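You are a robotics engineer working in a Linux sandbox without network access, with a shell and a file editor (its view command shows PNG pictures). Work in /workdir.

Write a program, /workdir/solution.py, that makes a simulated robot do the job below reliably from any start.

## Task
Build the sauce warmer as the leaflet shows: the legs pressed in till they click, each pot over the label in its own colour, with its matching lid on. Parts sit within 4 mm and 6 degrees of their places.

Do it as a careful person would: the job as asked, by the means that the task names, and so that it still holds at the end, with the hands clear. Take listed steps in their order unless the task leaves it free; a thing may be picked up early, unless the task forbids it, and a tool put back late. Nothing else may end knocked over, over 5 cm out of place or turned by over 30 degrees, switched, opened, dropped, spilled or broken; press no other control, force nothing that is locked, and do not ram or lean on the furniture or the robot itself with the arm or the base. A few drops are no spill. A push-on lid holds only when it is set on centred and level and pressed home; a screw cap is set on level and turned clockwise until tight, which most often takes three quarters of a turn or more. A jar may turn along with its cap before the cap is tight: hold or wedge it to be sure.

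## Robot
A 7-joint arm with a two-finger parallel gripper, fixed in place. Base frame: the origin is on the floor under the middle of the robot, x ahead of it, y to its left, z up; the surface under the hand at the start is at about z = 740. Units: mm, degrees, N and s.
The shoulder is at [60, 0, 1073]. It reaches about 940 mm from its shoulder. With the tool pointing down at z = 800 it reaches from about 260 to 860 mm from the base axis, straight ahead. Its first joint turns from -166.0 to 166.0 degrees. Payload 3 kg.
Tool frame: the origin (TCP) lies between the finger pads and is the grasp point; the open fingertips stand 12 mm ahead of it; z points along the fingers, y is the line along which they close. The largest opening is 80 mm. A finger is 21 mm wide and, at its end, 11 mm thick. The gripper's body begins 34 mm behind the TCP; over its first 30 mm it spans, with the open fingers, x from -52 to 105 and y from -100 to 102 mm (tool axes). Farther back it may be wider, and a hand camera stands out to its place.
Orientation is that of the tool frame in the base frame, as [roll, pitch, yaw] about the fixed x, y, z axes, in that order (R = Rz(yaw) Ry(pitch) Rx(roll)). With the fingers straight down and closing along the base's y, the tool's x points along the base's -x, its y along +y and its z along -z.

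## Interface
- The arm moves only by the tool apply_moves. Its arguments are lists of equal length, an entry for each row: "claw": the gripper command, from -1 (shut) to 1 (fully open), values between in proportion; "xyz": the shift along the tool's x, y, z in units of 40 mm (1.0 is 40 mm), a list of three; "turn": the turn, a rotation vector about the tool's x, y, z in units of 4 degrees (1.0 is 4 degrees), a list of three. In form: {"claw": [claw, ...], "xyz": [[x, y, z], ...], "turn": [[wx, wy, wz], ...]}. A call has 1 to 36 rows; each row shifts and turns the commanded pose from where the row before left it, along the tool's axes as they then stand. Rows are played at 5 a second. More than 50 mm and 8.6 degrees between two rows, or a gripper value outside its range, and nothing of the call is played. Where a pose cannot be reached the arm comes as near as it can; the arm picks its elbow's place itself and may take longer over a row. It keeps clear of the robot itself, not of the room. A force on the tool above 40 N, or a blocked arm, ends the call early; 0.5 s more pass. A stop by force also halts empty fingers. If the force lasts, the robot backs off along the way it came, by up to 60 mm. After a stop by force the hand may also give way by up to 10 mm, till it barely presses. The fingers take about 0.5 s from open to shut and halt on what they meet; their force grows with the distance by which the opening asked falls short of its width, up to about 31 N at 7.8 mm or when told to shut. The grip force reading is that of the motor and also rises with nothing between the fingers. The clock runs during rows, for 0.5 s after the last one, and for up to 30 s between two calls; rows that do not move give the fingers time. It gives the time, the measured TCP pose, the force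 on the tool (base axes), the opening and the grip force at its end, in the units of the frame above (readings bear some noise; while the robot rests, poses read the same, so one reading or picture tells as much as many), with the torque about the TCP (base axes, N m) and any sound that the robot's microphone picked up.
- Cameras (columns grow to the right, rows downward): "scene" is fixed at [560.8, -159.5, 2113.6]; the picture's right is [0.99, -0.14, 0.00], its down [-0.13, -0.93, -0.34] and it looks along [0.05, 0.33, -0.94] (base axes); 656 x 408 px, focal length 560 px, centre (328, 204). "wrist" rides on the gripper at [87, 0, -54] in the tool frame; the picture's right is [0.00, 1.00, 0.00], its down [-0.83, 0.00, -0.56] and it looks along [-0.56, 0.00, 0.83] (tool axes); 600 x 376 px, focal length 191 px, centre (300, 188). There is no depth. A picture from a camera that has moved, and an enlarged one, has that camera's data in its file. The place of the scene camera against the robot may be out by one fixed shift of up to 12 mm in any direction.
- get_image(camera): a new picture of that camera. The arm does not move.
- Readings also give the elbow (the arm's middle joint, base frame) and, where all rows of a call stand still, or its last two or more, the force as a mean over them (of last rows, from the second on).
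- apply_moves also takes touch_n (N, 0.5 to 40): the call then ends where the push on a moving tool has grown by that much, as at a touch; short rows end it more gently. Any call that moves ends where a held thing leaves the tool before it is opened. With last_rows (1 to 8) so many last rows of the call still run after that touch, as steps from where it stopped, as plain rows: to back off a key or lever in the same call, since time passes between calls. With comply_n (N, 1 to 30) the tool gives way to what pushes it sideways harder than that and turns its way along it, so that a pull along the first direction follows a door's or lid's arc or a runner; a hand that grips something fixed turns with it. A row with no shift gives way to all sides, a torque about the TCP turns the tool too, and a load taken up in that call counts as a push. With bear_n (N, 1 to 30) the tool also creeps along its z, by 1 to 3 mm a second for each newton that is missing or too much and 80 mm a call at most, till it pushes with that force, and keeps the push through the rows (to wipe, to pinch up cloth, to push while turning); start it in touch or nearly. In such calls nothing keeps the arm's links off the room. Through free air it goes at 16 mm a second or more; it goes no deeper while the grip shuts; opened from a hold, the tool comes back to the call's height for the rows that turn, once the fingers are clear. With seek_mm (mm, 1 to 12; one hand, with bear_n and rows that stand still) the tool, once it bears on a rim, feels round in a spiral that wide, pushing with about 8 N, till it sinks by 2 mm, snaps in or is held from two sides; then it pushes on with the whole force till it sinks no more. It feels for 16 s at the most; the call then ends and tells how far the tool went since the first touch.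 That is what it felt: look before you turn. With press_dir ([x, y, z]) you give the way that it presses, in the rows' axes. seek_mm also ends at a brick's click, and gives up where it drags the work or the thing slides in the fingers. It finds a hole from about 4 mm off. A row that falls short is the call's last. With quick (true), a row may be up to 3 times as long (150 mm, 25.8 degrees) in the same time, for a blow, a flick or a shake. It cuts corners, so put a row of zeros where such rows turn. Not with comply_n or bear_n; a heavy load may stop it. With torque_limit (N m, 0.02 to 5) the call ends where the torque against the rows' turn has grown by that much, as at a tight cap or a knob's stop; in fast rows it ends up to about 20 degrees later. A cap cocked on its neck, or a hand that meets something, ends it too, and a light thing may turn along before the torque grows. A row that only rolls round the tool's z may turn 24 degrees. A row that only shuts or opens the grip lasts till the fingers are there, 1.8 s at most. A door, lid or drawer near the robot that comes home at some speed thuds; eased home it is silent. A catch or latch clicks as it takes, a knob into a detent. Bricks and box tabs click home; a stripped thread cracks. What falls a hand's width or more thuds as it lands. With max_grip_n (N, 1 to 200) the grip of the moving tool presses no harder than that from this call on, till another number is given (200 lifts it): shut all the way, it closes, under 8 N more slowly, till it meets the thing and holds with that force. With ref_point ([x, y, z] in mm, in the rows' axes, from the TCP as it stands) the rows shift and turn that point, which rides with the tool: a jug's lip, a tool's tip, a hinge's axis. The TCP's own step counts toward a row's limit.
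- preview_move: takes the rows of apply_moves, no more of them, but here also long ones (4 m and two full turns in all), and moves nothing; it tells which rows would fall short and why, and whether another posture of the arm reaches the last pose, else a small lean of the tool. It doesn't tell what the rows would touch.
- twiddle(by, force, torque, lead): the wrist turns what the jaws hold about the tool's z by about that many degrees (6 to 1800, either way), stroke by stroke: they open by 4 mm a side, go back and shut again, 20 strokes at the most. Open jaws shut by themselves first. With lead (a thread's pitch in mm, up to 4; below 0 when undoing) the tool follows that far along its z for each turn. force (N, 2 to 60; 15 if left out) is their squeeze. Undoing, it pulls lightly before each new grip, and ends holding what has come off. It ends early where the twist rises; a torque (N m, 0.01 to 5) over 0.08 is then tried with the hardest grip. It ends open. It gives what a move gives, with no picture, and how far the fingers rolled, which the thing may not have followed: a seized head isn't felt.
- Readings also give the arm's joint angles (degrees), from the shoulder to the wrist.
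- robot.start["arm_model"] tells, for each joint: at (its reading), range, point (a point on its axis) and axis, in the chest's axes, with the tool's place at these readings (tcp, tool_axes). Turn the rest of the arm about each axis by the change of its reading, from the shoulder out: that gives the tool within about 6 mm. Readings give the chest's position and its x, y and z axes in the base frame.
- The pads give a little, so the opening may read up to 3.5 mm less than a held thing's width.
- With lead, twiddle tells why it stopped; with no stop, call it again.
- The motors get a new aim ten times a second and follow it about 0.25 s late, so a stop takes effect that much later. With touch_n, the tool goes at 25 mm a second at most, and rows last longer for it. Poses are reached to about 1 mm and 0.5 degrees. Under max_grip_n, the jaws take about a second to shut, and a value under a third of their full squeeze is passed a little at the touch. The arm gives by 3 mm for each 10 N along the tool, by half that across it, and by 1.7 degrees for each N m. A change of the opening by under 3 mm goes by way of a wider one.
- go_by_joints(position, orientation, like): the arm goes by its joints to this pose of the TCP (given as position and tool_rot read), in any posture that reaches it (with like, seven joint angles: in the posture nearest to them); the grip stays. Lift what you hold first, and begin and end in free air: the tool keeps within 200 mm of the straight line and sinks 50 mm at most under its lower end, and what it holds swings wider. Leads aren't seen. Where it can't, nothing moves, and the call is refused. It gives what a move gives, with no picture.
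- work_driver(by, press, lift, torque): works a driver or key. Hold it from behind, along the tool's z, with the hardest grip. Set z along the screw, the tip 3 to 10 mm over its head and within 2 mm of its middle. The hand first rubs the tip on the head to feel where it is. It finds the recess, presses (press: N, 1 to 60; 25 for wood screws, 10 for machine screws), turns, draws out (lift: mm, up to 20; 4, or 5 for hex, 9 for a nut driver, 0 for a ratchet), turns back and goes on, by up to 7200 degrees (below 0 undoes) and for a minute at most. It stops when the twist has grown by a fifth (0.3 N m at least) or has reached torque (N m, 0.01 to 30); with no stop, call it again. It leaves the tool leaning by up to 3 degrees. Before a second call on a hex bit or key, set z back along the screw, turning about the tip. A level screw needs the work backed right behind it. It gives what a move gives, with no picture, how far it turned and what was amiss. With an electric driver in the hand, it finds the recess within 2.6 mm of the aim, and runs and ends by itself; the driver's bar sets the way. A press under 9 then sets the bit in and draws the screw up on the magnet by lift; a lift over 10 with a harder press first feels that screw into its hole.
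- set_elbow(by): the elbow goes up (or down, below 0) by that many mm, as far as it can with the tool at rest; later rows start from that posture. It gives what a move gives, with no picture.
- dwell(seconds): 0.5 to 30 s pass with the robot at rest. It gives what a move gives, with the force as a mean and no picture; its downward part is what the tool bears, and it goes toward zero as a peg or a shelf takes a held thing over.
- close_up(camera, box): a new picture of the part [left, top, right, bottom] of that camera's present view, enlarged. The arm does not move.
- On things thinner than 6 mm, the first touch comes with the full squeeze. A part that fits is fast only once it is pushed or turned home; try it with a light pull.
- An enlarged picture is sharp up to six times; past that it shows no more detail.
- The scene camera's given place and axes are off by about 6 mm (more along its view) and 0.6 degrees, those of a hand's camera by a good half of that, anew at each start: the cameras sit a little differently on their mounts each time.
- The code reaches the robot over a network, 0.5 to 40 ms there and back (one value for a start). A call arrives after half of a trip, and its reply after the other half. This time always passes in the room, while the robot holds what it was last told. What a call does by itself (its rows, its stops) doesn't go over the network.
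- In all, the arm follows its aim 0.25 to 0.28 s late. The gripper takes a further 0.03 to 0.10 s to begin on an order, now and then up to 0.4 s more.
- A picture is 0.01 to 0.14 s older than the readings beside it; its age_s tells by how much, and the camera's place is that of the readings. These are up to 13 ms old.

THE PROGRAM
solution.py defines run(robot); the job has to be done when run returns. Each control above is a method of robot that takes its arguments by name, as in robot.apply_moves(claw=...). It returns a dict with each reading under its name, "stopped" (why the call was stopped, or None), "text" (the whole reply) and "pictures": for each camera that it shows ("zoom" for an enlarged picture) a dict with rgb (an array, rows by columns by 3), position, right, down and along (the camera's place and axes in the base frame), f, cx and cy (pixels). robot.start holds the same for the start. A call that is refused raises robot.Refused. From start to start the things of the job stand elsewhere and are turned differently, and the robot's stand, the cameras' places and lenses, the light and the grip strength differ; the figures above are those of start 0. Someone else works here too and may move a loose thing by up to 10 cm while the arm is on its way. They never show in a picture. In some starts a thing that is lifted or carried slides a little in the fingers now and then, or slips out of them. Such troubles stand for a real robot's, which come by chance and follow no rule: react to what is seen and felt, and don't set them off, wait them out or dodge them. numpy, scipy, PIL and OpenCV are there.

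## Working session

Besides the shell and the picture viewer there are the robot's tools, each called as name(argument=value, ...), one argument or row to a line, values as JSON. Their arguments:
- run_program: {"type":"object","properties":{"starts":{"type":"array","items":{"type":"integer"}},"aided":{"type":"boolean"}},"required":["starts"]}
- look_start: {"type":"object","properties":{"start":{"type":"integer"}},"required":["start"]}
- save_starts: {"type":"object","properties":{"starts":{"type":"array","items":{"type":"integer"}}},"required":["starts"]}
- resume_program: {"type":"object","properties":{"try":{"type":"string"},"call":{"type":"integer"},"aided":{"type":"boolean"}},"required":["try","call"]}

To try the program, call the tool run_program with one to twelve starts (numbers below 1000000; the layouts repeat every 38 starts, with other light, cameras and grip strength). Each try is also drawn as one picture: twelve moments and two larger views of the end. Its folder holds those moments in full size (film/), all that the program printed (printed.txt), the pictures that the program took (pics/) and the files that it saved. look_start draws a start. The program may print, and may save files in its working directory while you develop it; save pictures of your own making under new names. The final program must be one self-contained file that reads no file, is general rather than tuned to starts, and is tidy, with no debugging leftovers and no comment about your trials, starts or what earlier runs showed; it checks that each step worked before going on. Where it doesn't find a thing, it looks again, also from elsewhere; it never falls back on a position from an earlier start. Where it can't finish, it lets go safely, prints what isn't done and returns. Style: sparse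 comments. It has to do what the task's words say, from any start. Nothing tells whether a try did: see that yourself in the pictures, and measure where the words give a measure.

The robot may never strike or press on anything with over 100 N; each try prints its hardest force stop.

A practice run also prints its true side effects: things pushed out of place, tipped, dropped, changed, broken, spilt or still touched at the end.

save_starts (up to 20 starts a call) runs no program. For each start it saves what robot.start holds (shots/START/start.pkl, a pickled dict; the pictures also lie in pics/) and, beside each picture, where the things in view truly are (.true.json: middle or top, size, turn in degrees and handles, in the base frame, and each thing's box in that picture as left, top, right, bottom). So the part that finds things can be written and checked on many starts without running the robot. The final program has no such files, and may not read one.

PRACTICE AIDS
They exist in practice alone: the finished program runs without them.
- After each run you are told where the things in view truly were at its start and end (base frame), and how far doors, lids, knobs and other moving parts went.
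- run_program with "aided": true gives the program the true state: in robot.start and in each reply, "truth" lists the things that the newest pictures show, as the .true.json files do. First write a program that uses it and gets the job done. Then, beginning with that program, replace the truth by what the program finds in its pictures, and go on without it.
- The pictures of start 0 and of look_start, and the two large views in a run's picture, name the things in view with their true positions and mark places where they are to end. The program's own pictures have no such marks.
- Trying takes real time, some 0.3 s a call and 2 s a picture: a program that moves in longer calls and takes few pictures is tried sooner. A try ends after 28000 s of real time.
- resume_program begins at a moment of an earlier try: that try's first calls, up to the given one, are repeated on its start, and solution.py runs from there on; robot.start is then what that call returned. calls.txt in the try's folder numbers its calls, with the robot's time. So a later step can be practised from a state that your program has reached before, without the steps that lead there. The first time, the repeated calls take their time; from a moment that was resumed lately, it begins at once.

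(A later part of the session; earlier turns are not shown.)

```bash
cd /workdir && cat src/a_geometry.py src/d_planner.py
```

```text
"""Builds the sauce warmer: tealights, legs, plate, pots, lids. Units: mm, degrees, N."""
from contextlib import suppress
from copy import copy
from dataclasses import dataclass
from itertools import permutations, product

import cv2
import numpy as np
from scipy.ndimage import gaussian_filter, gaussian_filter1d, map_coordinates
from scipy.optimize import least_squares, minimize
from scipy.spatial.transform import Rotation

TABLE = 740.0
TRAY_FLOOR, TRAY_RIM = TABLE + 4, TABLE + 14
BASE_TOP = TABLE + 22
SHOULDER = np.array([60.0, 0.0, 1073.0])
COLOURS = ("red", "black", "pink")

# Places on the base, from the middle of its top; the labels lie towards -y.
PITCH, ROW, LABEL_ROW = 82.2, 8.4, -49.8
CORNERS = [(x, y) for x in (-124.2, 124.2) for y in (-34.1, 34.1)]
LEG_SEAT, WELL_SEAT, PLATE_SEAT, POT_SEAT, LID_SEAT = -14.0, -6.0, 78.0, 45.0, 88.0


# ---------------------------------------------------------------- geometry

def pose(x=0.0, y=0.0, z=0.0, yaw=0.0):
    T = np.eye(4)
    c, s = np.cos(np.radians(yaw)), np.sin(np.radians(yaw))
    T[:2, :2] = [[c, -s], [s, c]]
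    T[:3, 3] = x, y, z
    return T


def twist(v):
    """Pose from a shift and a rotation vector."""
    T = np.eye(4)
    T[:3, :3] = Rotation.from_rotvec(v[3:], degrees=True).as_matrix()
    T[:3, 3] = v[:3]
    return T


def pitched(angle):
    return twist([0, 0, 0, 0, angle, 0])


def hand_pose(p, yaw, tilt=0.0):
    """Fingers down, leaning by tilt towards the camera's side, which faces yaw + 180."""
    return pose(*p, yaw) @ pitched(180.0 + tilt)


def inverse(T):
    return np.linalg.inv(T)


def apply(T, points):
    return np.asarray(points, float) @ T[:3, :3].T + T[:3, 3]


def shifted(T, x=0.0, y=0.0, z=0.0):
    return pose(x, y, z) @ T


def yaw_of(T):
    return np.degrees(np.arctan2(T[1, 0], T[0, 0]))


def lean_of(T):
    return np.degrees(np.arccos(np.clip(T[2, 2], -1, 1)))


def heading(T):
    """The way that a thing leans or lies, from its foot to its top."""
    return np.degrees(np.arctan2(T[1, 2], T[0, 2]))


def azimuth(p):
    return np.degrees(np.arctan2(p[1] - SHOULDER[1], p[0] - SHOULDER[0]))


def wrap(angle, low=-180.0):
    return (angle - low) % 360.0 + low


def apart(A, B):
    return np.hypot(*(A[:2, 3] - B[:2, 3]))


def unit(v):
    return v / np.maximum(np.linalg.norm(v, axis=-1, keepdims=True), 1e-9)


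def grid(*axes):
    return np.stack(np.meshgrid(*axes, indexing="ij"), -1).reshape(-1, len(axes)).astype(float)


# ---------------------------------------------------------------- clearance and reach
# A solid is a row: x, y, yaw, half length, half width, rounding, height of its top, slope of its lean towards y.

def solid(T, half_x, half_y, top, x=0.0, y=0.0, rounding=0.0, lean=0.0):
    return (*apply(T, (x, y, 0))[:2], yaw_of(T), half_x, half_y, rounding, top, lean)


def post(T, radius, top, x=0.0, y=0.0):
    return solid(T, 0, 0, top, x, y, radius)


def distance(points, solid):
    """From points to a solid's side, seen from above."""
    x, y, yaw, half_x, half_y, rounding, _, lean = solid
    c, s, dx, dy = np.cos(np.radians(yaw)), np.sin(np.radians(yaw)), points[..., 0] - x, points[..., 1] - y
    along = abs(c * dx + s * dy) - half_x
    across = (abs(c * dy - s * dx - lean * (points[..., 2] - TABLE)) - half_y) / np.hypot(1, lean)
    return np.hypot(np.maximum(along, 0), np.maximum(across, 0)) + np.minimum(np.maximum(along, across), 0) - rounding


def beads(points, radius):
    return np.column_stack([points, np.full(len(points), radius)])


def shell(xs, ys, zs, radius):
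    """Beads lining a box from the inside."""
    p = grid(*(np.linspace(a + radius, b - radius, int(np.ceil((b - a - 2 * radius) / (1.5 * radius))) + 1)
               for a, b in (xs, ys, zs)))
    return beads(p[((p == p.min(0)) | (p == p.max(0))).any(1)], radius)


HAND = np.vstack([
    shell((-35, 38), (-100, 102), (-52, -34), 8), shell((-52, 50), (-100, 102), (-90, -42), 14),
    shell((-52, 50), (-100, 102), (-130, -80), 22), shell((78, 114), (-16, 16), (-85, -49), 7),
    beads(np.linspace((30, 0, -97), (90, 0, -72), 5), 15), beads([(0, 0, -150), (0, 0, -175)], 46),
    beads([(0, 0, -220)], 54)])
FOREARM = np.array([(0, 0, 58), (80, 0, 55), (80, 80, 45), (45, 160, 55), (0, 240, 62)])
SIGHT = beads(np.linspace((80, 0, -50), (30, 0, -14), 5), 8)
FINGER = np.vstack([shell((-10.5, 10.5), (0, 11), (-8, 12), 2), shell((-10.5, 10.5), (2, 19), (-21, -8), 4),
                    shell((-10.5, 10.5), (6, 27), (-34, -21), 4), shell((-9, 9), (20, 62), (-34, -23), 5.5)])


def wrist_of(T):
    """For one pose or many: the wrist's centre, its distance from the shoulder, the last joint's angle."""
    x, y, z, p = np.moveaxis(T[..., :3, :], -1, 0)
    out = p - 207 * z - SHOULDER
    out = unit(out - (out * z).sum(-1, keepdims=True) * z)
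    centre = p - 207 * z - 88 * out
    roll = np.degrees(np.arctan2((out * y).sum(-1), -(out * x).sum(-1)))
    return centre, np.linalg.norm(centre - SHOULDER, axis=-1), wrap(roll, -225.0)


def forearm_beads(poses):
    """Wrist and forearm with the elbow up, fanned out round the tool's axis because the arm picks its own elbow."""
    z, p = poses[:, :3, 2], poses[:, :3, 3]
    side = axle = unit(np.cross((0, 0, 1), p - SHOULDER))
    for _ in range(4):
        line = p - 207 * z - 88 * np.cross(z, axle) - SHOULDER
        stretch, line = np.linalg.norm(line, axis=1, keepdims=True), unit(line)
        dip = np.arccos(np.minimum((stretch ** 2 + 393 ** 2 - 327 ** 2) / (2 * 393 * stretch), 1)) + 0.21
        forearm = line * np.cos(dip) - unit((0, 0, 1) - line[:, 2:] * line) * np.sin(dip)
        axle = np.cross(z, forearm)
        axle = unit(axle * np.sign((axle * side).sum(1, keepdims=True)) + 0.03 * side)
    points = []
    for fan in np.radians((-25, 0, 25)):
        turned = axle * np.cos(fan) + np.cross(z, axle) * np.sin(fan)
        centre = p - 207 * z - 88 * np.cross(z, turned)
        points += [centre + across * turned - back * forearm for across, back, _ in FOREARM]
    return np.stack(points, 1), np.tile(FOREARM[:, 2], 3)


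def strain(T):
    """0 for an easy pose, growing towards the arm's limits, infinite beyond them."""
    _, stretch, roll = wrist_of(T)
    radius = np.linalg.norm(T[..., :2, 3] - SHOULDER[:2], axis=-1)
    reached = (stretch > 230) & (stretch < 714) & (abs(roll + 45) < 151) & (radius > 235)
    return np.where(reached, 2.5 * ramp(stretch, 690, 714) + ramp(abs(roll + 45), 120, 150), np.inf)


def clearance(poses, gap, solids, load=None):
    """Room between the solids and the hand with its load at each pose. Heights, being surer, count threefold."""
    finger = FINGER + (0, gap / 2, 0, 0)
    body = np.vstack([HAND, finger, finger * (1, -1, 1, 1)] + ([] if load is None else [load]))
    points, radii = forearm_beads(poses)
    points = np.hstack([body[:, :3] @ poses[:, :3, :3].transpose(0, 2, 1) + poses[:, None, :3, 3], points])
    radii = np.r_[body[:, 3], radii]
    low = points[..., 2] - radii
    room, lowest = np.minimum(low[:, :len(HAND)].min(1) - TRAY_FLOOR - 3, 30.0), low.min(0)
    middle = points.mean(0)
    reach = radii + 30 + 1.2 * np.linalg.norm(points - middle, axis=-1).max(0)
    for thing in solids:
        near = (lowest < thing[6] + 10) & (distance(middle, thing) < reach)
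        if near.any():
            level = distance(points[:, near], thing) - radii[near]
            room = np.minimum(room, np.maximum(level, 3 * (low[:, near] - thing[6])).min(1))
    return room


def crowding(room):
    return np.where(room < -1.0, np.inf, 12 * np.exp(-np.maximum(room, -1) / 3.0))


def between(A, B, share):
    """A pose on the way from A to B that turns the hand the way its last joint allows."""
    def split(T):
        yaw = np.degrees(np.arctan2(-T[0, 1], T[1, 1]))
        rest = Rotation.from_matrix((inverse(hand_pose((0, 0, 0), yaw)) @ T)[:3, :3]).as_rotvec(degrees=True)
        roll = wrist_of(T)[2]
        near = azimuth(A[:3, 3]) + wrap(azimuth(T[:3, 3]) - azimuth(A[:3, 3])) - roll
        return np.r_[T[:3, 3], near + wrap(yaw - near), rest]

    v = split(A) * (1 - share) + split(B) * share
    return hand_pose(v[:3], v[3]) @ twist(np.r_[0, 0, 0, v[4:]])


def path(A, B, step):
    turn = sum(turn_between(between(A, B, k / 4), between(A, B, (k + 1) / 4)) for k in range(4))
    n = int(max(np.linalg.norm(A[:3, 3] - B[:3, 3]) / step, turn / 8)) + 1
    return [between(A, B, (k + 1) / n) for k in range(n)]


def turn_between(A, B):
    return np.degrees(np.arccos(np.clip((np.trace(A[:3, :3].T @ B[:3, :3]) - 1) / 2, -1, 1)))


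def route(A, B, gap, solids, load=None):
    """Poses along a clear way from A to B, straight or bowed to one side. A load is carried as low as can be."""
    line = np.array([A] + path(A, B, 30))
    if load is not None:
        line[:, 2, 3] = min(A[2, 3], B[2, 3])
    side = unit(np.cross((0, 0, 1), B[:3, 3] - A[:3, 3]))
    swell = abs(np.sin(np.linspace(0, np.pi, len(line))))[:, None] ** 0.7
    steps = abs(np.subtract.outer(*[np.arange(len(line))] * 2))
    best = (np.inf, [shifted(T, z=max(1060 - T[2, 3], 0)) for T in (A, B)])
    for bow in (0, 50, -50, 100, -100, 170, -170):
        if 0.2 * abs(bow) >= best[0]:
            break
        poses, needed = line.copy(), np.full(len(line), np.inf)
        poses[:, :3, 3] += bow * swell * side
        for lift in (0, 10, 20, 35, 50, 70, 90, 115, 145, 180, 230, 290):
            blocked = np.flatnonzero(np.isinf(needed))
            if len(blocked):
                needed[blocked[clearance(shifted(poses[blocked], z=lift), gap, solids, load) > 15]] = lift
        if np.isfinite(needed).all():
            lifts = (needed - 45 * np.maximum(steps - 1, 0)).max(1)
            poses[:, 2, 3] += lifts
            for end, T in ((0, A), (-1, B)):
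                poses[:, 2, 3] = np.maximum(poses[:, 2, 3], T[2, 3] - 45 * np.maximum(steps[end] - 1, 0))
            stretch = wrist_of(poses)[1]
            if stretch.max() < 715 and stretch.min() > 220:
                best = min(best, (lifts.mean() + 0.2 * abs(bow), list(poses)), key=lambda b: b[0])
    return best[1] + [B]


# ---------------------------------------------------------------- parts and grips

@dataclass(frozen=True)
class Kind:
    tiers: tuple        # radius and top of each section
    tips: tuple         # heights on the part at which the fingertips may stand, best first
    width: float
    openings: tuple
    middle: float
    rests: tuple        # lean and height of the middle for each way that it can lie
    doubt: tuple        # how loosely such a pose is known
    girths: tuple       # heights at which it can be gripped when it has fallen, and its width there


KINDS = {
    "tealight": Kind(((18.5, 16),), (8.5, 10.6), 36.4, (52, 45), 8, ((30, 16), (90, 18.5)), (4, 4, 4, 6, 6, 0), ((8, 36.4),)),
    "leg": Kind(((6, 104),), (66,), 11.3, (28,), 52, ((90, 6), (85, 10), (95, 10), (80, 15), (100, 15)), (0.7, 3, 5, 2, 1, 0),
                ((88, 12), (76, 12))),
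    "plate": Kind((), (-10,), 29.8, (44,), 2.5, (), (5, 5, 6, 4, 3, 3), ()),
    "pot": Kind(((29, 50),), (39.5,), 56.0, (76, 68), 25, ((20, 31), (54, 16), (82, 27), (165, 31)), (4, 4, 4, 6, 6, 0),
                ((40, 57), (18, 49))),
    "lid": Kind(((27, 12), (8, 30)), (14.5,), 14.7, (34,), 15, ((25, 20), (136, 15), (170, 16)), (4, 4, 4, 6, 6, 0), ((8.5, 53),)),
}


@dataclass(eq=False)
class Part:
    kind: str
    colour: str
    T: np.ndarray = None
    seat: int = None
    floor: float = TABLE
    misses: int = 0
    bad_grips: tuple = ()

    @property
    def name(self):
        return f"{self.colour} {self.kind}".strip()

    @property
    def fallen(self):
        return lean_of(self.T) > 35 and self.kind != "plate"

    def solids(self):
        if self.kind == "plate":
            return [solid(self.T, 135, 45, apply(self.T, grid((-135, 135), (-45, 45), (5,)))[:, 2].max())]
        along, slope = pose(*self.T[:3, 3], heading(self.T)), np.hypot(*self.T[:2, 2])
        return [solid(along, top * slope / 2, 0, self.T[2, 3] + max(top * self.T[2, 2], 0) + r * slope, top * slope / 2, 0, r)
                for r, top in KINDS[self.kind].tiers]

    def hull(self, T):
        if self.kind == "plate":
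            return apply(T, grid((-137, 137), (-47, 47), (-2, 7)))
        return apply(T, np.vstack([circle(r + 2, z, n=12)[:, :3] for r, top in KINDS[self.kind].tiers for z in (0, top)]))

    def beads(self, held):
        if self.kind == "plate":
            body = shell((-138, 138), (-48, 48), (-8, 12), 10)
        else:
            r, slide = KINDS[self.kind].tiers[0][0], 22 if self.kind == "leg" else 8
            body = shell((-r, r), (-r, r), (-slide, 12 - slide), 6) * (0.85, 0.85, 1, 1)
        return np.column_stack([apply(held, body[:, :3]), body[:, 3]])


@dataclass(eq=False)
class Grip:
    local: np.ndarray   # the tool in the part's frame
    width: float
    opening: float
    cost: float
    tool: np.ndarray = None
    swing: np.ndarray = None


def tip_drop(tilt):
    return 12 * np.cos(np.radians(tilt)) + 10.5 * abs(np.sin(np.radians(tilt)))


def grips_for(kind):
    spec = KINDS[kind]
    for tilt in (0, 8, 15, 22, 30, 37, 44, -8, -15, -22, -30):
        drop = tip_drop(tilt)
        cost = abs(tilt) / (12 if tilt > 0 else 6) * (2 if kind in ("leg", "plate") else 1)
        if kind == "plate":
            for side, yaw in grid((-1, 1), (0, 180)):
                yield Grip(hand_pose((side * PITCH / 2, 0, spec.tips[0] + drop), yaw + 90, tilt), 29.8, 44, cost)
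                yield Grip(hand_pose((0, side * 35.5, spec.tips[0] + drop), yaw, tilt), 18.7, 34, cost + 3)
            continue
        for i, tip in enumerate(spec.tips):
            for j, opening in enumerate(spec.openings):
                yield Grip(hand_pose((0, 0, tip + drop), 0, tilt), spec.width, opening, cost + 2 * i + j)


def turns_of(kind, turning=True):
    if kind == "plate":
        return (0, 180) if turning else (0,)
    return np.arange(0, 360, 5.0)


def likeness(poses, failed):
    return sum(8.0 * ((abs(poses - T) * (1, 1, 1, 0.02)).max((-1, -2)) < 0.3) for T in failed)


def best_pose(place, local, turns, gap, solids, roll=0.0, extra=None, avoid=()):
    """Cheapest tool pose that has local at place, of these turns about the vertical, and its cost."""
    poses = np.array([place @ pose(yaw=turn) @ local for turn in turns])
    cost = strain(poses) + abs(wrist_of(poses)[2] - roll) / 150
    cost += likeness(poses, avoid)
    reached = np.isfinite(cost)
    if reached.any():
        cost[reached] += crowding(clearance(poses[reached], gap, solids, extra))
    return cost.min(), poses[cost.argmin()]


def plan_swing(leg, solids):
    """Best path for a hand that stands a fallen leg up about the lower edge of its foot."""
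    lean, way, best = lean_of(leg.T), heading(leg.T), (np.inf, None)
    edge = apply(pose(*leg.T[:3, 3], way) @ pitched(lean), (6, 0, 0))
    for (n, (height, width)), tilt, flip in product(enumerate(KINDS["leg"].girths), (0, 15, -15, 30, -30), (0, 180)):
        swing = []
        for share in np.linspace(0, 1, 19):
            frame = pose(*edge[:2], edge[2] + share * (leg.floor - edge[2]), way) @ pitched(lean * (1 - share))
            hinge = apply(frame, (-6, 0, height - 4 * share))
            swing.append(pose(*hinge + (0, 0, tip_drop(tilt) - 5), way) @ pitched(tilt) @ hand_pose((0, 0, 0), flip))
        swing = np.array(swing)
        cost = 2 * n + abs(tilt) / 8 + strain(swing).max() + likeness(swing[0], leg.bad_grips)
        if cost < best[0]:
            cost += crowding(min(clearance(swing[:1], width + 12, solids)[0], clearance(swing, width, solids).min()))
            best = min(best, (cost, Grip(None, width, width + 12, cost, swing[0], swing)), key=lambda o: o[0])
    return best


def plan_side_grip(part, solids):
    """Best grip across a fallen part, leaning so that the hand can turn the part as far upright as may be."""
    lean, best = lean_of(part.T), (np.inf, None)
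    askew = np.arange(0, 360, 20) if lean > 172 else (0, -14, 14)
    for (height, width), off, tilt, flip in product(KINDS[part.kind].girths, askew, (-30, -15, 0, 15, 22, 30, 45), (0, 180)):
        tool = pose(*apply(part.T, (0, 0, height)), heading(part.T) + off) @ pitched(tilt) @ hand_pose((0, 0, 0), flip)
        under_palm = -apply(inverse(tool), part.hull(part.T))[:, 2].min() - 34
        back = max(under_palm, (part.floor + 2 + tip_drop(tilt) - tool[2, 3]) / -tool[2, 2], 0)
        tool = tool @ pose(z=-back)
        cost = max(lean - tilt - (55 if flip else 25), 0) / 15 + abs(tilt) / 60 + back / 10 + 3 * (lean < 172 and off != 0)
        cost += strain(tool) + likeness(tool, part.bad_grips)
        for opening in (width + 18, width + 10) if back < 10 and cost < best[0] else ():
            total = cost + (opening < width + 12) + crowding(clearance(tool[None], opening, solids)[0])
            best = min(best, (total, Grip(None, width, opening, total, tool)), key=lambda o: o[0])
    return best


def plan_upturn(part, held, gap, spot, solids):
    """The hand's pose that sets a fallen part on the spot as nearly upright as there is room for."""
    upright = np.degrees(np.arctan2(held[0, 2], -held[2, 2]))
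    for tilt, drop in product(np.linspace(np.clip(upright, -60, 60), 0, 11), (0, 6)):
        local = hand_pose((0, 0, 0), 0, tilt)
        x, y, _ = -apply(local @ held, (0, 0, KINDS[part.kind].middle))
        z = max(drop - part.hull(local @ held)[:, 2].min(), tip_drop(tilt) + 1)
        cost, tool = best_pose(spot, shifted(local, x, y, z), turns_of(part.kind), gap, solids)
        if cost < 6:
            break
    return tool


def plan_grip(part, seat, solids):
    """Best grip that can both take the part where it lies and, if seat is given, put it there."""
    if part.fallen:
        return (plan_swing if part.kind == "leg" else plan_side_grip)(part, solids)
    best = (np.inf, None)
    for grip in sorted(grips_for(part.kind), key=lambda g: g.cost):
        if grip.cost >= best[0]:
            break
        cost, grip.tool = best_pose(part.T, grip.local, turns_of(part.kind, False), grip.opening, solids,
                                    extra=SIGHT, avoid=part.bad_grips)
        if seat is not None and cost + grip.cost < best[0]:
            cost += best_pose(seat, grip.local, turns_of(part.kind), grip.width + 10, solids, wrist_of(grip.tool)[2])[0]
        best = min(best, (cost + grip.cost, grip), key=lambda o: o[0])
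    return best


class World:
    def __init__(self):
        self.base = self.rack = self.leaflet = None
        self.trays, self.labels, self.wary = [], COLOURS, False
        self.parts = [Part(kind, "") for kind in ["plate"] + ["leg"] * 4 + ["tealight"] * 3]
        self.parts += [Part(kind, colour) for kind in ("lid", "pot") for colour in COLOURS]

    def every(self, kind, colour=None):
        return [p for p in self.parts if p.kind == kind and colour in (None, p.colour)]

    def seated(self, kind):
        return {p.seat: p for p in self.every(kind) if p.seat is not None}

    def on_base(self, xy, margin=0):
        return (abs((xy - self.base[:2, 3]) @ self.base[:2, :2]) < np.add((145, 63.5), margin)).all(-1)

    def covered(self):
        """Hulls of the base and the seated plate."""
        return [apply(self.base, grid((-147, 147), (-66, 66), (-22, 1)))] + [p.hull(p.T) for p in self.seated("plate").values()]

    def holes(self):
        """Hulls of the holes in the seated plate."""
        return [apply(p.T, circle(26, 5, k * PITCH)[:, :3]) for p in self.seated("plate").values() for k in (-1, 0, 1)]

    def floor(self, T):
        """Height of what lies under a place."""
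        if self.on_base(T[:2, 3]):
            return BASE_TOP + (PLATE_SEAT + 5) * (bool(self.seated("plate")) and T[2, 3] > BASE_TOP + 50)
        inside = any((abs((inverse(tray) @ T)[:2, 3]) < (116, 156)).all() for tray in self.trays)
        return TRAY_FLOOR if inside else TABLE

    def seat(self, kind, k, measured=True):
        x = (k - 1) * PITCH
        if kind == "leg":
            return self.base @ pose(CORNERS[k][0], CORNERS[k][1] + ROW, LEG_SEAT)
        if kind == "plate":
            return self.base @ pose(0, ROW, PLATE_SEAT)
        place = self.base @ pose(x, ROW, {"tealight": WELL_SEAT, "pot": POT_SEAT, "lid": LID_SEAT}[kind])
        if measured and kind == "pot" and self.seated("plate"):
            holes = [self.seated("plate")[0].T @ pose(s * x) for s in (-1, 1)]
            place[:2, 3] = (place + min(holes, key=lambda hole: apart(hole, place)))[:2, 3] / 2
        if measured and kind == "lid" and k in self.seated("pot"):
            place[:2, 3] = (place + self.seated("pot")[k].T)[:2, 3] / 2
        return place

    def loose(self, *kinds):
        return [p for p in self.parts if p.kind in kinds and p.seat is None and p.T is not None]

    def lost(self, *kinds):
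        return [p for p in self.parts if p.kind in kinds and p.T is None]

    def move_warmer(self, change):
        self.base = change @ self.base
        for part in self.parts:
            if part.seat is not None:
                part.T = change @ part.T

    def solids(self, *without, finished=False):
        found = []
        if self.base is not None:
            found.append(solid(self.base, 145, 63.5, BASE_TOP))
        if self.rack is not None:
            found.append(solid(self.rack, 110, 13, self.rack[2, 3]))
        if self.leaflet is not None:
            found += [solid(self.leaflet, 212, 60, TABLE + 270, y=57, lean=0.5), solid(self.leaflet, 1500, 50, 2000, y=245)]
        for tray in self.trays:
            found += [solid(tray, 3, 160, TRAY_RIM, x=s * 117.5) for s in (-1, 1)]
            found += [solid(tray, 120, 3, TRAY_RIM, y=s * 157.5) for s in (-1, 1)]
        for part in self.parts:
            if part not in without and part.T is not None:
                found += part.solids()
        if self.wary:
            found.append(solid(self.base, 150, 70, BASE_TOP + 150))
        if finished:
            found.append(solid(self.base, 135, 45, BASE_TOP + 90, y=ROW))
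            found += [s for k in range(3) for kind in ("pot", "lid") for s in Part(kind, "", self.seat(kind, k, False)).solids()]
        return np.array(found).reshape(-1, 8)
```

```bash
cd /workdir && cat src/e_arm.py src/f_scout.py
```

```text
# ---------------------------------------------------------------- the arm

class Setback(Exception):
    """A step that didn't work and may be tried again after a new look."""


class Arm:
    def __init__(self, robot):
        self.robot, self.eye, self.clicks = robot, Eye(), 0
        self.read(robot.start)
        self.aim, self.claw = self.tool.copy(), 1.0
        picture = robot.start["pictures"]["wrist"]
        self.size = np.array(np.shape(picture["rgb"])[1::-1])
        self.lens = View(picture, self.eye, self.tool, self.gap)

    def read(self, reply):
        self.tool = pose(*reply["position"])
        self.tool[:3, :3] = Rotation.from_euler("xyz", reply["tool_rot"], degrees=True).as_matrix()
        self.gap, self.swivel = reply["finger_gap"], abs(reply["joint angles"][2])
        self.clicks += "snap" in str(reply.get("heard"))

    def play(self, poses, **options):
        """Runs through the poses; returns why it ended early, or None."""
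        for first in range(0, len(poses), 36):
            chunk = poses[first:first + 36]
            steps = [inverse(A) @ B for A, B in zip([self.aim] + chunk, chunk)]
            try:
                reply = self.robot.apply_moves(
                    claw=[self.claw] * len(steps), xyz=[(s[:3, 3] / 40).tolist() for s in steps],
                    turn=[(Rotation.from_matrix(s[:3, :3]).as_rotvec(degrees=True) / 4).tolist() for s in steps], **options)
            except self.robot.Refused as refusal:
                return f"refused: {refusal}"
            self.read(reply)
            self.aim = chunk[-1]
            missed = np.linalg.norm(self.aim[:3, 3] - self.tool[:3, 3]) > 15 or turn_between(self.aim, self.tool) > 5
            if reply["stopped"] or missed:
                self.aim = self.tool.copy()
                return reply["stopped"] or "the pose wasn't reached"
        return None

    def move(self, corners, step=40.0, rest=0, **options):
        poses = [T for A, B in zip([self.aim] + corners, corners) if not np.allclose(A, B) for T in path(A, B, step)]
        stop = self.play(poses + [corners[-1]] * rest, **options)
        if stop:
            raise Setback(f"a move ended early ({stop})")

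    def lift_elbow(self):
        """The elbow wanders sideways as the arm works; this brings it back up."""
        if 12 < self.swivel < 85:
            self.read(self.robot.set_elbow(by=200))

    def unwind(self):
        """Takes the plain posture again. Needs free air."""
        if self.swivel > 60:
            angles = Rotation.from_matrix(self.aim[:3, :3]).as_euler("xyz", degrees=True)
            with suppress(self.robot.Refused):
                self.read(self.robot.go_by_joints(position=self.aim[:3, 3].tolist(), orientation=angles.tolist(),
                                                  like=[azimuth(self.aim[:3, 3]), 0, 0, 120, 0, 60, 0]))

    def rise(self, height, step=20.0, rest=0):
        self.move([shifted(self.aim, z=height)], step, rest)

    def open_to(self, gap, force=200):
        self.claw = float(np.clip(gap / 40 - 1, -1, 1))
        self.play([self.aim] * (3 if force > 30 else 7), max_grip_n=force)

    def settle(self, goal, within=0.6, step=10.0):
        """Goes to a pose and takes out what the arm misses it by."""
        for gain in (0.7, 0.5, 0.4):
            self.move([goal], step, 1)
            self.aim = between(self.aim, self.tool, gain)
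            if apart(goal, self.tool) < within and abs(goal[2, 3] - self.tool[2, 3]) < 1.2 and turn_between(goal, self.tool) < 0.7:
                break

    def lower(self, depth, touch, step):
        """Goes straight down; returns whether it touched something on the way."""
        return self.play(path(self.aim, shifted(self.aim, z=-depth), step), touch_n=touch) is not None

    def look(self, points=None, margin=0.0, past_fingers=False):
        """A wrist picture, enlarged on these points if there are any."""
        if points is None:
            picture = self.robot.get_image(camera="wrist")["pictures"]["wrist"]
        else:
            corners = (np.reshape(points, (-1, 1, 3)) + grid(*[(-margin, margin)] * 3)).reshape(-1, 3)
            uv = np.clip(self.lens.project(apply(self.lens.tool @ inverse(self.tool), corners)), 0, self.size)
            half = np.clip((np.ptp(uv, axis=0) / self.size).max(), 1 / 6, 0.98) * self.size / 2
            middle = np.clip((uv.min(0) + uv.max(0)) / 2, half, self.size - half)
            box = [int(v) for v in np.r_[middle - half, middle + half]]
            picture = self.robot.close_up(camera="wrist", box=box)["pictures"]["zoom"]
        return View(picture, self.eye, self.tool, 80 if past_fingers else self.gap)


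# ---------------------------------------------------------------- finding things

SWEEPS = ([(35, 440, 0), (0, 440, 0), (-35, 440, 0), (-25, 650, 0), (0, 650, 0), (25, 650, 0)],
          [(48, 560, 80), (12, 540, 80), (-18, 540, -70), (-48, 560, -70)])
WARMER_LOOKS = ((0, 258, 0), (-85, 168, 0), (0, 128, 0), (90, 168, 0), (175, 178, 0), (175, 138, 20))
PART_LOOKS = ((-75, 125, 0), (0, 125, 0), (75, 125, 0))
SMALL = ("tealight", "pot", "lid")


def log(*a):
    pass


class Scout:
    """Keeps the picture of the world up to date."""

    def __init__(self, robot):
        self.arm, self.world = Arm(robot), World()
        scene = robot.start["pictures"]["scene"]
        position, along = np.array(scene["position"]), np.array(scene["along"])
        self.middle = position + along * (TABLE - position[2]) / along[2]
        self.chart = self.first_views = self.load = self.held = self.bound_for = None
        self.blanks = []

    def travel(self, goal, rest=2):
        load = None if self.load is None else self.load.beads(self.held)
        berths = [post(p.T, 75, p.solids()[-1][6]) for p in self.world.loose(*SMALL) if p is not self.load]
        solids = np.vstack([self.world.solids(self.load)] + berths)
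        self.arm.lift_elbow()
        self.arm.move(route(self.arm.aim, goal, self.arm.gap, solids, load), 35, rest)

    def survey(self):
        """Finds everything, or finds it again; looks from other places too if something is missing."""
        world, views = self.world, []
        for sweep in SWEEPS:
            for offset, radius, turn in sweep:
                yaw = azimuth(self.middle) + offset
                self.travel(hand_pose(apply(pose(*SHOULDER[:2], 1090, yaw), (radius, 0, 0)), yaw + turn))
                if not views:
                    self.arm.unwind()
                views.append(self.arm.look())
            if self.first_views is None:
                self.first_views = list(views)
                self.arm.eye.balance(views, self.middle)
            if self.find_warmer(views):
                covered = world.covered() if world.seated("plate") else []
                self.chart = Chart([v.without(covered) for v in views], world.base[:2, 3], 660, 3)
                self.find_trays(views)
                self.find_parts(views)
                if all(part.T is not None for part in world.parts):
                    return
        if world.base is None:
            raise Setback("the base wasn't found")

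    def find_warmer(self, views):
        world = self.world
        if world.base is not None and self.check_warmer(self.nearest(views, world.base)):
            return True
        chart = Chart(views, self.middle, 640, 5)
        base, score = chart.find(BASE_TEMPLATE, np.arange(0, 360, 8))
        log('base', score)
        if score < 0.4:
            return False
        if world.base is not None:
            world.move_warmer(shifted(base, z=BASE_TOP) @ inverse(world.base))
            return self.check_warmer(self.look_round_warmer(), search=10)
        behind = chart.beyond([pose(*SHOULDER)], apart(base, pose(*SHOULDER))) & ~chart.beyond([base], 450)
        leaflet, score = chart.find(LEAFLET_TEMPLATE, azimuth(base[:3, 3]) + np.arange(-160, -19, 4), behind)
        log('leaflet', score, leaflet[:2, 3], yaw_of(leaflet))
        world.leaflet = leaflet if score > 0.8 else None
        world.base = shifted(base, z=BASE_TOP)
        return self.calibrate(self.look_round_warmer())

    def look_round(self, place, looks, points, margin):
        """Close pictures of a place from several sides."""
        views, facing, solids = [], azimuth(place[:3, 3]), self.world.solids()
        for turn, height, tilt in looks:
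            for lift, pull in sorted(grid(*[(0, 30, 60, 100, 150)] * 2), key=sum):
                T = hand_pose(apply(pose(*place[:3, 3], facing), (-pull, 0, height + lift)), facing + turn, tilt)
                if strain(T) < 3 and clearance(T[None], 80, solids)[0] > 25:
                    self.travel(T)
                    views.append(self.arm.look(apply(place, points), margin))
                    break
        return views

    def look_round_warmer(self):
        return self.look_round(self.world.base, WARMER_LOOKS, grid((-145, 145), (-64, 64), (0,)), 8)

    def calibrate(self, views):
        """Measures the base and the camera's seat together, and reads the labels."""
        world = self.world
        world.base, found = fit(views, base_outline(), world.base, LEVEL, widths=(8, 7, 6, 5, 4, 3, 2, 1.5, 1, 1), calibrate=True)
        log('calibrated', found, self.arm.eye.mount, world.base[:3, 3], yaw_of(world.base))
        if found < 0.6:
            world.base, self.arm.eye.mount = None, np.zeros(6)
            return False
        labels = [apply(world.base, np.pad(patch(34, 6, k * PITCH, LABEL_ROW), ((0, 0), (0, 1)))) for k in (-1, 0, 1)]
        shares = {c: [sum(v.share(c, points) or 0 for v in views) for points in labels] for c in COLOURS}
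        world.labels = max(permutations(COLOURS), key=lambda order: sum(shares[c][k] for k, c in enumerate(order)))
        log(world.labels)
        return True

    def find_trays(self, views):
        world, chart = self.world, Chart(views, self.world.base[:2, 3], 660, 4)
        world.trays = []
        for _ in range(2):
            tray, score = chart.find(TRAY_TEMPLATE, np.arange(0, 180, 6), chart.beyond(world.trays, 230))
            log('tray', score, tray[:2, 3], yaw_of(tray))
            if score > 0.4:
                world.trays.append(tray)
        plate = world.every("plate")[0]
        if plate.seat is None and not self.confirm(plate, views):
            T, score = chart.find(plate_template(TABLE + 21), np.arange(0, 180, 6))
            plate.T = shifted(T, z=TABLE + 16)
            log('plate', score)
            if score < 0.4 or not self.confirm(plate, views):
                plate.T = None
        if plate.seat is None and plate.T is not None:
            rack, score = Chart(views, plate.T[:2, 3], 260, 2).find(RACK_TEMPLATE, yaw_of(plate.T) + np.arange(-6, 7, 3))
            rack, found = fit(self.nearest(views, rack, 3), RACK_OUTLINE, shifted(rack, z=TABLE + 26), LEVEL, 7)
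            log('rack', score, found, (inverse(plate.T) @ rack)[:2, 3])
            if score > 0.4:
                world.rack = rack

    def find_parts(self, views):
        world = self.world
        open_pots = [pot for k, pot in world.seated("pot").items() if k not in world.seated("lid")]
        for part in world.loose(*SMALL) + open_pots:
            if part.fallen or not self.confirm(part, views):
                part.T = part.seat = None
        for part in world.lost(*SMALL):
            if part.misses < 2:
                part.T = self.seek(part, views)
        spare = self.find_legs(views)
        world.wary = True   # a lost part may be lying on the warmer
        for part in world.lost(*KINDS):
            self.hunt(part, views)
        world.wary = False
        if len(views) > len(SWEEPS[0]):
            for part in world.lost(*SMALL):
                part.T = self.seek(part, views)
            for leg, T in zip(world.lost("leg"), spare):
                leg.T = T

    def find_legs(self, views):
        """Finds the legs that stand in the rack; returns its other places, the likeliest first."""
        world = self.world
        if world.rack is None:
            return []
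        places = [world.rack @ pose(x, 0, -18) for x in RACK_PLACES]
        log('legs', np.array([[fit(self.nearest(views, T, 3), OUTLINES["leg"], T, *a)[1] for T in places] for a in ((STANDING / 5,), (LEANING, 1.5))]).ravel())
        fits = sorted((max(fit(self.nearest(views, T, 3), OUTLINES["leg"], T, *how)[1] for how in ((STANDING / 5,), (LEANING, 1.5))), k)
                      for k, T in enumerate(places))
        for leg in world.every("leg"):
            if leg.seat is None:
                leg.T = places[fits.pop()[1]] if fits[-1][0] > 0.5 else None
        return [places[k] for _, k in fits[::-1]]

    @staticmethod
    def nearest(views, T, n=2):
        views = [v for v in views if v.sees(v.project(T[None, None, :3, 3])).all()]
        return sorted(views, key=lambda v: apart(v.camera(), T))[:n]

    def confirm(self, part, views):
        if part.T is None:
            return False
        T, found = fit(self.nearest(views, part.T), OUTLINES[part.kind], part.T, LEVEL if part.kind == "plate" else STANDING, 4)
        log('confirm', part.name, found, T[:3, 3], (T - part.T)[:2, 3])
        if found > 0.5:
            part.T = T
        return found > 0.5

    def seek(self, part, views):
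        taken = [p.T for p in self.world.parts if p.T is not None]
        best = (0.2, None)
        for _ in range(3):
            T, score = self.chart.find(part_template(part.kind, part.colour, TABLE + 2), allowed=self.chart.beyond(taken, 35))
            taken.append(T)
            if score > 0.3:
                T, found = fit(self.nearest(views, T), OUTLINES[part.kind], shifted(T, z=self.world.floor(T)), STANDING, 4)
                log('   candidate', part.name, score, found, T[:3, 3])
                best = max(best, (score * found * (found > 0.5), T), key=lambda b: b[0])
        log('seek', part.name, best[0], None if best[1] is None else best[1][:3, 3])
        return best[1]

    def suspects(self, part, views):
        """The likeliest places for a part that has fallen, by colour and by what has changed."""
        world, places = self.world, list(self.blanks)
        for view, earlier in zip(views, self.first_views):
            view.compare(earlier)
        known = [p.hull(p.T) for p in world.parts if p.T is not None and p.kind != "plate"]
        views = [v.without(known) for v in views[:len(self.first_views)]]
        beside = Chart([v.without(world.covered()) for v in views], world.base[:2, 3], 660, 3)
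        upon = Chart([v.without(world.holes()) for v in views], world.base[:2, 3], 180, 3)
        levels = [(beside, TABLE + 2), (upon, world.floor(shifted(world.base, z=100)))]
        if part.kind == "plate":
            levels.append((upon, BASE_TOP + PLATE_SEAT + 5))
        yaws = (0.0,) if part.kind in SMALL else np.arange(0, 180, 8)
        for _ in range(3):
            finds = [(*chart.find(fallen_template(part.kind, part.colour, z), yaws,
                                  chart.beyond(places, 55) & (chart is beside or world.on_base(chart.xy, 20))), z)
                     for chart, z in levels]
            T, score, z = max(finds, key=lambda f: f[1])
            log('suspect', part.name, score, T[:2, 3], z)
            if score < 0.35:
                self.blanks = []
                break
            places.append(T)
            yield shifted(T, z=z)
        if self.bound_for is not None and self.bound_for[0] is part:
            yield self.bound_for[1]

    def fit_fallen(self, part, place, views):
        """Tries each way that the part could rest at this place; returns the best pose and the trust in it."""
        spec, world, middle = KINDS[part.kind], self.world, (0, 0, KINDS[part.kind].middle)
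        rests = [(0, spec.middle, 0)] + [(lean, height, yaw) for lean, height in spec.rests
                                         for yaw in range(0, 360, 24 if part.kind in SMALL else 180)]
        others = [p.T for p in world.parts if p.T is not None and p.kind in SMALL]

        def fitted(T, z, search):
            T, found = fit_about(middle, views, ALL_ROUND[part.kind], T, np.array(spec.doubt), search)
            centre = pose(*apply(T, middle))
            if lean_of(T) > 35 and any(apart(centre, other) < 15 for other in others):
                return 0.0, T, z
            return found - 0.01 * max(abs(centre[2, 3] - z) - 6, 0), T, z

        floor, level = world.floor(place), place[2, 3]
        fits = [fitted(pose(*place[:2, 3], z + height, yaw_of(place) + yaw) @ pitched(lean) @ pose(z=-spec.middle), z + height, 13)
                for z in [floor] + [level] * int(abs(level - floor) > 5) for lean, height, yaw in rests]
        found, T, _ = max((fitted(T, z, 4) for _, T, z in sorted(fits, key=lambda f: -f[0])[:3]), key=lambda f: f[0])
        log('hunt', part.name, found, apply(T, middle), lean_of(T), heading(T))
        return T, found

    def hunt(self, part, views):
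        """Looks closely at each likely place for the part, which may be standing, leaning or lying."""
        best = 0.48
        for place in self.suspects(part, views):
            close = self.look_round(place, PART_LOOKS, [(0, 0, 20)], 150 if part.kind == "plate" else 65)
            T, found = self.fit_fallen(part, place, [v.vivid() for v in close])
            if found > best:
                best, part.T, part.floor = found, T, self.world.floor(T)
            else:
                self.blanks.append(place)
            if found > 0.6:
                break

    def load_hull(self):
        return [] if self.load is None else [self.load.hull(self.arm.tool @ self.held)]

    def pin_down(self, part, search=8, slack=0.0):
        """Measures a part from just above it; returns how far it was from where it was thought to be, or None."""
        outline = OUTLINES[part.kind]
        view = self.arm.look(apply(part.T, outline[:, :3]), search + 4).without(self.load_hull())
        T, found = fit([view], outline, part.T, LEVEL if part.kind == "plate" else STANDING, search)
        if part.kind == "leg" and found < 0.6:
            T, found = max((T, found), fit([view], outline, part.T, LEANING, 1.5), key=lambda f: f[1])
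        log('pin', part.name, found, T[:3, 3], (T - part.T)[:2, 3], yaw_of(T))
        if found < 0.4:
            return None
        off = apart(T, part.T)
        if off > slack:
            part.T = T
        if part.kind == "tealight" and part.misses and not view.shows_wick(T):
            part.T = T @ pose(z=16) @ pitched(180)
            part.floor = self.world.floor(T)
        return off

    def check_warmer(self, views, slack=1.0, search=4):
        """Measures the warmer by its uppermost flat part and follows it if it has moved by more than slack."""
        world = self.world
        plate = world.seated("plate").get(0)
        hulls = [p.hull(p.T) for kind in (("pot", "lid") if plate else ("leg",)) for p in world.seated(kind).values()]
        hulls += self.load_hull()
        if plate:
            before, outline = plate.T, plate_outline(pins=False)
        else:
            before = world.base
            outline = base_outline([k for k in range(4) if k not in world.seated("leg")],
                                   [k for k in range(3) if k not in world.seated("tealight")])
        T, found = fit([v.without(hulls) for v in views], outline, before, LEVEL * (1, 1, 1, 1, 1, 0.3), search)
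        log('warmer', found, (T - before)[:2, 3], wrap(yaw_of(T) - yaw_of(before)))
        if found > 0.45 and max(apart(T @ pose(x), before @ pose(x)) for x in (-110, 110)) > slack:
            world.move_warmer(T @ inverse(before))
        return found > 0.45
```

```bash
cd /workdir && cat src/b_views.py | sed -n 1,249p
```

```text
# ---------------------------------------------------------------- pictures

WOOD = np.array([170.0, 128.0, 90.0])
HUE_STEPS = ((0, 0), (-0.25, 0.39), (-0.44, 0.14), (-0.19, 0.27))   # log red and blue over green: wood, slate, tray, paper


def ramp(x, low, high):
    return np.clip((x - low) / (high - low), 0, 1)


def colour_classes(rgb):
    """Soft colour classes of white-balanced pixels."""
    r, g, b = np.moveaxis(np.log(rgb + 8.0), -1, 0)
    u, v, light = r - g, b - g, rgb.mean(-1)
    neutral = ramp(abs(u), 0.24, 0.15) * ramp(abs(v), 0.28, 0.18)
    green = ramp(u, -0.02, -0.09) * ramp(u, -0.6, -0.45) * ramp(v, 0.03, -0.05) * ramp(v, -0.5, -0.38)
    warm = ramp(u, 0.38, 0.55)
    return {
        "wood": ramp(abs(u - 0.29), 0.2, 0.12) * ramp(v, -0.14, -0.22) * ramp(light, 35, 60),
        "green": green,
        "red": ramp(u, 0.55, 0.8) * ramp(v, 0.08, -0.02),
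        "pink": warm * ramp(v, 0.02, 0.12),
        "black": ramp(light, 85, 45) * ramp(abs(u - 0.05), 0.3, 0.2) * ramp(v, -0.16, -0.06) * (1 - green),
        "slate": ramp(light, 140, 100) * ramp(abs(u), 0.2, 0.1) * ramp(v, -0.1, -0.02),
        "pale": ramp(light, 90, 140) * neutral * (1 - green),
    }


class Eye:
    """What is learnt about the wrist camera: its true seat on the hand and its colour gains."""

    def __init__(self):
        self.mount = np.zeros(6)
        self.gain = np.ones(3)

    def balance(self, views, middle):
        """Sets the gains by the wood: the hue that has the other large surfaces at their known steps from it."""
        points = middle + grid(*[np.arange(-400, 400, 6)] * 2, (0,))[None]
        rgb = np.concatenate([v.sample(v.raw, v.project(points))[v.sees(v.project(points))] for v in views]) + 1.0
        hues = np.log(rgb[:, ::2] / rgb[:, 1:2])
        counts = gaussian_filter(np.histogram2d(*hues.T, bins=151, range=[(-1.51, 1.51)] * 2)[0], 2)
        casts = grid(np.arange(-0.2, 0.8, 0.02), np.arange(-0.9, 0.2, 0.02))
        votes = sum(np.log(map_coordinates(counts, (casts + step + 1.5).T / 0.02, order=1) + 0.1) for step in HUE_STEPS)
        wood = np.linalg.norm(hues - casts[votes.argmax()], axis=1) < 0.1
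        if wood.any():
            self.gain = WOOD / np.median(rgb[wood], 0)


class View:
    def __init__(self, picture, eye, tool, gap):
        self.eye, self.tool = eye, tool
        self.raw = np.asarray(picture["rgb"], np.float32)[..., :3]
        self.f, self.centre = picture["f"], np.array([picture["cx"], picture["cy"]])
        self.given = np.eye(4)
        self.given[:3] = np.column_stack([picture[k] for k in ("right", "down", "along", "position")])
        self.free = np.ones(self.raw.shape[:2], bool)
        self.hide_hand(gap)
        self.known = None

    def camera(self, mount=None):
        return self.given @ twist(self.eye.mount if mount is None else mount)

    def project(self, points, mount=None):
        q = apply(inverse(self.camera(mount)), points)
        return self.centre + self.f * q[..., :2] / np.maximum(q[..., 2:], 1.0)

    def hide(self, points):
        """Leaves out what lies behind the hull of these points."""
        uv = np.clip(self.project(points), -2e4, 2e4).astype(np.int32)
        self.free = cv2.fillConvexPoly(self.free.astype(np.uint8), cv2.convexHull(uv), 0) > 0

    def hide_hand(self, gap):
        m = 1.5 if self.eye.mount.any() else 4.0
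        self.hide(apply(self.tool, grid((-32, 32 + m), (-104, 104), (-60, -34 + m))))
        for side in (-1, 1):
            def section(inner, outer, z):
                return grid((-10.5 - m, 10.5 + m), side * (gap / 2 + np.array([inner - m, outer + m])), (z,))
            self.hide(apply(self.tool, np.vstack([section(0, 11, 12 + m), section(0, 11, -8)])))
            self.hide(apply(self.tool, np.vstack([section(0, 11, -8), section(8, 27, -34)])))

    def without(self, hulls):
        view = copy(self)
        for points in hulls:
            view.hide(points)
        return view

    def vivid(self):
        """The view with its colours raised and its shading played down."""
        view, level = copy(self), np.log(self.raw * self.eye.gain + 8)
        light = level.mean(-1, keepdims=True)
        view.raw = ((100 + 300 * (level - light) + 40 * (light - 4.5)) / self.eye.gain).astype(np.float32)
        return view

    def sample(self, image, uv):
        uv = (uv - 0.5).astype(np.float32)
        return cv2.remap(image, uv[..., 0], uv[..., 1], cv2.INTER_LINEAR)

    def sees(self, uv):
        return self.sample(self.free.astype(np.float32), uv) > 0.99

    def classes(self):
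        if self.known is None:
            self.known = colour_classes(cv2.GaussianBlur(self.raw, (0, 0), 0.7) * self.eye.gain.astype(np.float32))
        return self.known

    def compare(self, earlier):
        """Adds the class "new": what an earlier picture from the same place didn't show, table and trays apart."""
        marks = grid((-100, 100), (-100, 100), (TABLE,)) + self.tool[:3, 3] * (1, 1, 0)
        warp = cv2.getPerspectiveTransform(*(v.project(marks).astype(np.float32) for v in (earlier, self)))
        now, then = (cv2.GaussianBlur(rgb, (0, 0), 0.7) for rgb in
                     (self.raw, cv2.warpPerspective(earlier.raw, warp, self.free.shape[::-1], borderMode=cv2.BORDER_REPLICATE)))
        then *= np.median((now[self.free] + 1) / (then[self.free] + 1), 0)
        change = np.maximum(now - cv2.dilate(then, None), cv2.erode(then, None) - now).max(-1) / (0.1 * then.mean(-1) + 5)
        known = self.classes()
        known["new"] = (ramp(change, 0.4, 1.4) * (1 - known["green"]) * (1 - 0.7 * known["wood"])).astype(np.float32)

    def share(self, colour, points):
        """How much of these points has that colour; None if they aren't in view."""
        uv = self.project(points)[None]
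        seen = self.sees(uv)
        return float(self.sample(self.classes()[colour], uv)[seen].mean()) if seen.mean() > 0.4 else None

    def shows_wick(self, tealight):
        middle, around = (self.sample(self.raw, self.project(apply(tealight, points))[None]).mean(-1).min()
                          for points in (grid(*[np.arange(-4, 4, 0.3)] * 2, (16.5,)), circle(9, 16)[:, :3]))
        return middle < 0.8 * around


def patch(half_x, half_y, x=0.0, y=0.0):
    return grid(np.linspace(-half_x, half_x, int(half_x) + 1) + x, np.linspace(-half_y, half_y, int(half_y) + 1) + y)


def frame(half_x, half_y, width):
    p = patch(half_x + width, half_y + width)
    return p[(abs(p[:, 0]) >= half_x) | (abs(p[:, 1]) >= half_y)]


def annulus(inner, outer, x=0.0):
    p = patch(outer, outer)
    r = np.hypot(*p.T)
    return p[(r >= inner) & (r <= outer)] + (x, 0)


class Chart:
    """The views' colour classes, merged on level planes."""

    def __init__(self, views, centre, radius, cell):
        self.views, self.cell = views, cell
        self.origin = np.asarray(centre[:2], float) - radius
        steps = np.arange(0, 2 * radius + 1, cell)
        self.xy = np.stack(np.meshgrid(steps, steps), -1) + self.origin
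        self.warps, self.layers = {}, {}

    def layer(self, colour, z):
        if z not in self.warps:
            points = np.dstack([self.xy, np.full(self.xy.shape[:2], z)])
            self.warps[z] = []
            for view in self.views:
                uv, ray = view.project(points), points - view.camera()[:3, 3]
                weight = view.sees(uv) * ray[..., 2] ** 2 / (ray ** 2).sum(-1)
                self.warps[z].append((uv, (weight ** 1.5).astype(np.float32)))
        if (colour, z) not in self.layers:
            total = sum(w * v.sample(sum(v.classes()[c] for c in colour.split("+")), uv)
                        for v, (uv, w) in zip(self.views, self.warps[z]))
            self.layers[colour, z] = total / (sum(w for _, w in self.warps[z]) + 0.01)
        return self.layers[colour, z]

    def response(self, template, yaw):
        total = 0
        for colour, z, points, weight in template:
            cells = np.rint(points @ pose(yaw=yaw)[:2, :2].T / self.cell).astype(int)
            n = abs(cells).max()
            kernel = np.zeros((2 * n + 1, 2 * n + 1), np.float32)
            np.add.at(kernel, (cells[:, 1] + n, cells[:, 0] + n), weight / len(cells))
            total = total + cv2.filter2D(self.layer(colour, z), -1, kernel, borderType=cv2.BORDER_CONSTANT)
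        return total

    def score(self, template, x, y, yaw):
        total = 0.0
        for colour, z, points, weight in template:
            cells = (points @ pose(yaw=yaw)[:2, :2].T + (x, y) - self.origin) / self.cell
            total += weight * map_coordinates(self.layer(colour, z), cells.T[::-1], order=1).mean()
        return total

    def find(self, template, yaws=(0.0,), allowed=True):
        """Best place of a template, a list of (colour, height, points, weight), and its score."""
        best = (-np.inf,)
        for yaw in yaws:
            response = np.where(allowed, self.response(template, yaw), -9.0)
            at = np.unravel_index(response.argmax(), response.shape)
            best = max(best, (response[at], *self.xy[at], yaw))
        if best[0] < 0:
            return pose(*best[1:3], 0, best[3]), 0.0
        start = np.array(best[1:])
        result = minimize(lambda v: -self.score(template, *v), start, method="Nelder-Mead", options={
            "initial_simplex": np.vstack([start, start + np.diag([self.cell, self.cell, 2.0])]),
            "xatol": 0.2, "fatol": 1e-3, "maxfev": 120})
        return pose(*result.x[:2], 0, result.x[2] if len(yaws) > 1 else yaws[0]), -result.fun

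    def beyond(self, poses, distance):
        mask = np.ones(self.xy.shape[:2], bool)
        for T in poses:
            mask &= np.hypot(*np.moveaxis(self.xy - T[:2, 3], -1, 0)) > distance
        return mask


def plate_template(z):
    holes = np.vstack([annulus(0, 20, k * PITCH) for k in (-1, 0, 1)])
    sheet = patch(132, 42)
    sheet = sheet[np.hypot((sheet[:, 0] + PITCH / 2) % PITCH - PITCH / 2, sheet[:, 1]) > 29]
    return [("pale", z, sheet, 0.5), ("green+wood", z, sheet, -0.5),
            ("green+wood", z, holes, 0.25), ("green+wood", z, frame(139, 49, 8), 0.25)]


BASE_TEMPLATE = [("slate", BASE_TOP, patch(140, 46, y=13), 0.6), ("slate", BASE_TOP, frame(156, 75, 10), -0.5),
                 ("red+pink", BASE_TOP, patch(118, 7, y=LABEL_ROW), 1.0)]
TRAY_TEMPLATE = [("green", TRAY_RIM - 2, frame(106, 146, 12), 1.0), ("green", TRAY_RIM - 2, frame(122, 162, 12), -1.0)]
RACK_TEMPLATE = [("wood", TABLE + 26, patch(104, 10), 0.6), ("green", TABLE + 26, patch(104, 10), -0.4),
                 ("green", TABLE + 26, frame(112, 16, 8), 0.4)]
LEAFLET_TEMPLATE = [("pale", TABLE, patch(204, 7, y=10), 1.0), ("pale", TABLE, patch(230, 7, y=-10), -0.6),
                    ("pale", TABLE, np.vstack([patch(9, 6, x, 6) for x in (-226, 226)]), -0.6),
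                    ("wood+green", TABLE, patch(230, 20, y=-24), 0.5)]


def part_template(kind, colour, floor):
    if kind == "plate":
        return plate_template(floor + 5)
    if kind == "tealight":
        return [("pale", floor + 16, annulus(0, 16), 1.0), ("pale", floor + 16, annulus(22, 28), -1.0)]
    if kind == "lid":
        z = floor + 10
        own = [(colour, z, annulus(0, 24), 0.7), (colour, z, annulus(32, 38), -0.7)]
    else:
        z = floor + 48
        own = [(colour, z, annulus(23, 28), 1.0), (colour, z, annulus(33, 39), -0.7), (colour, z, annulus(0, 18), -0.3)]
    return own + [("green+wood", z, annulus(0, 25), -0.3), ("green+wood", z, annulus(33, 39), 0.3)]


def fallen_template(kind, colour, floor):
    if kind == "leg":
        sides = np.vstack([patch(46, 3, y=y) for y in (-16, 16)])
        return [("new", floor + 7, patch(46, 3), 1.0), ("new", floor + 7, sides, -0.7)]
    if kind == "plate":
        return plate_template(floor + 12)
    z, r = {"tealight": (floor + 14, 13), "pot": (floor + 30, 22), "lid": (floor + 12, 18)}[kind]
    return [(c, z, points, weight) for c in ("new", colour or "pale")
            for points, weight in ((annulus(0, r), 0.5), (annulus(r + 16, r + 22), -0.3))]
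```

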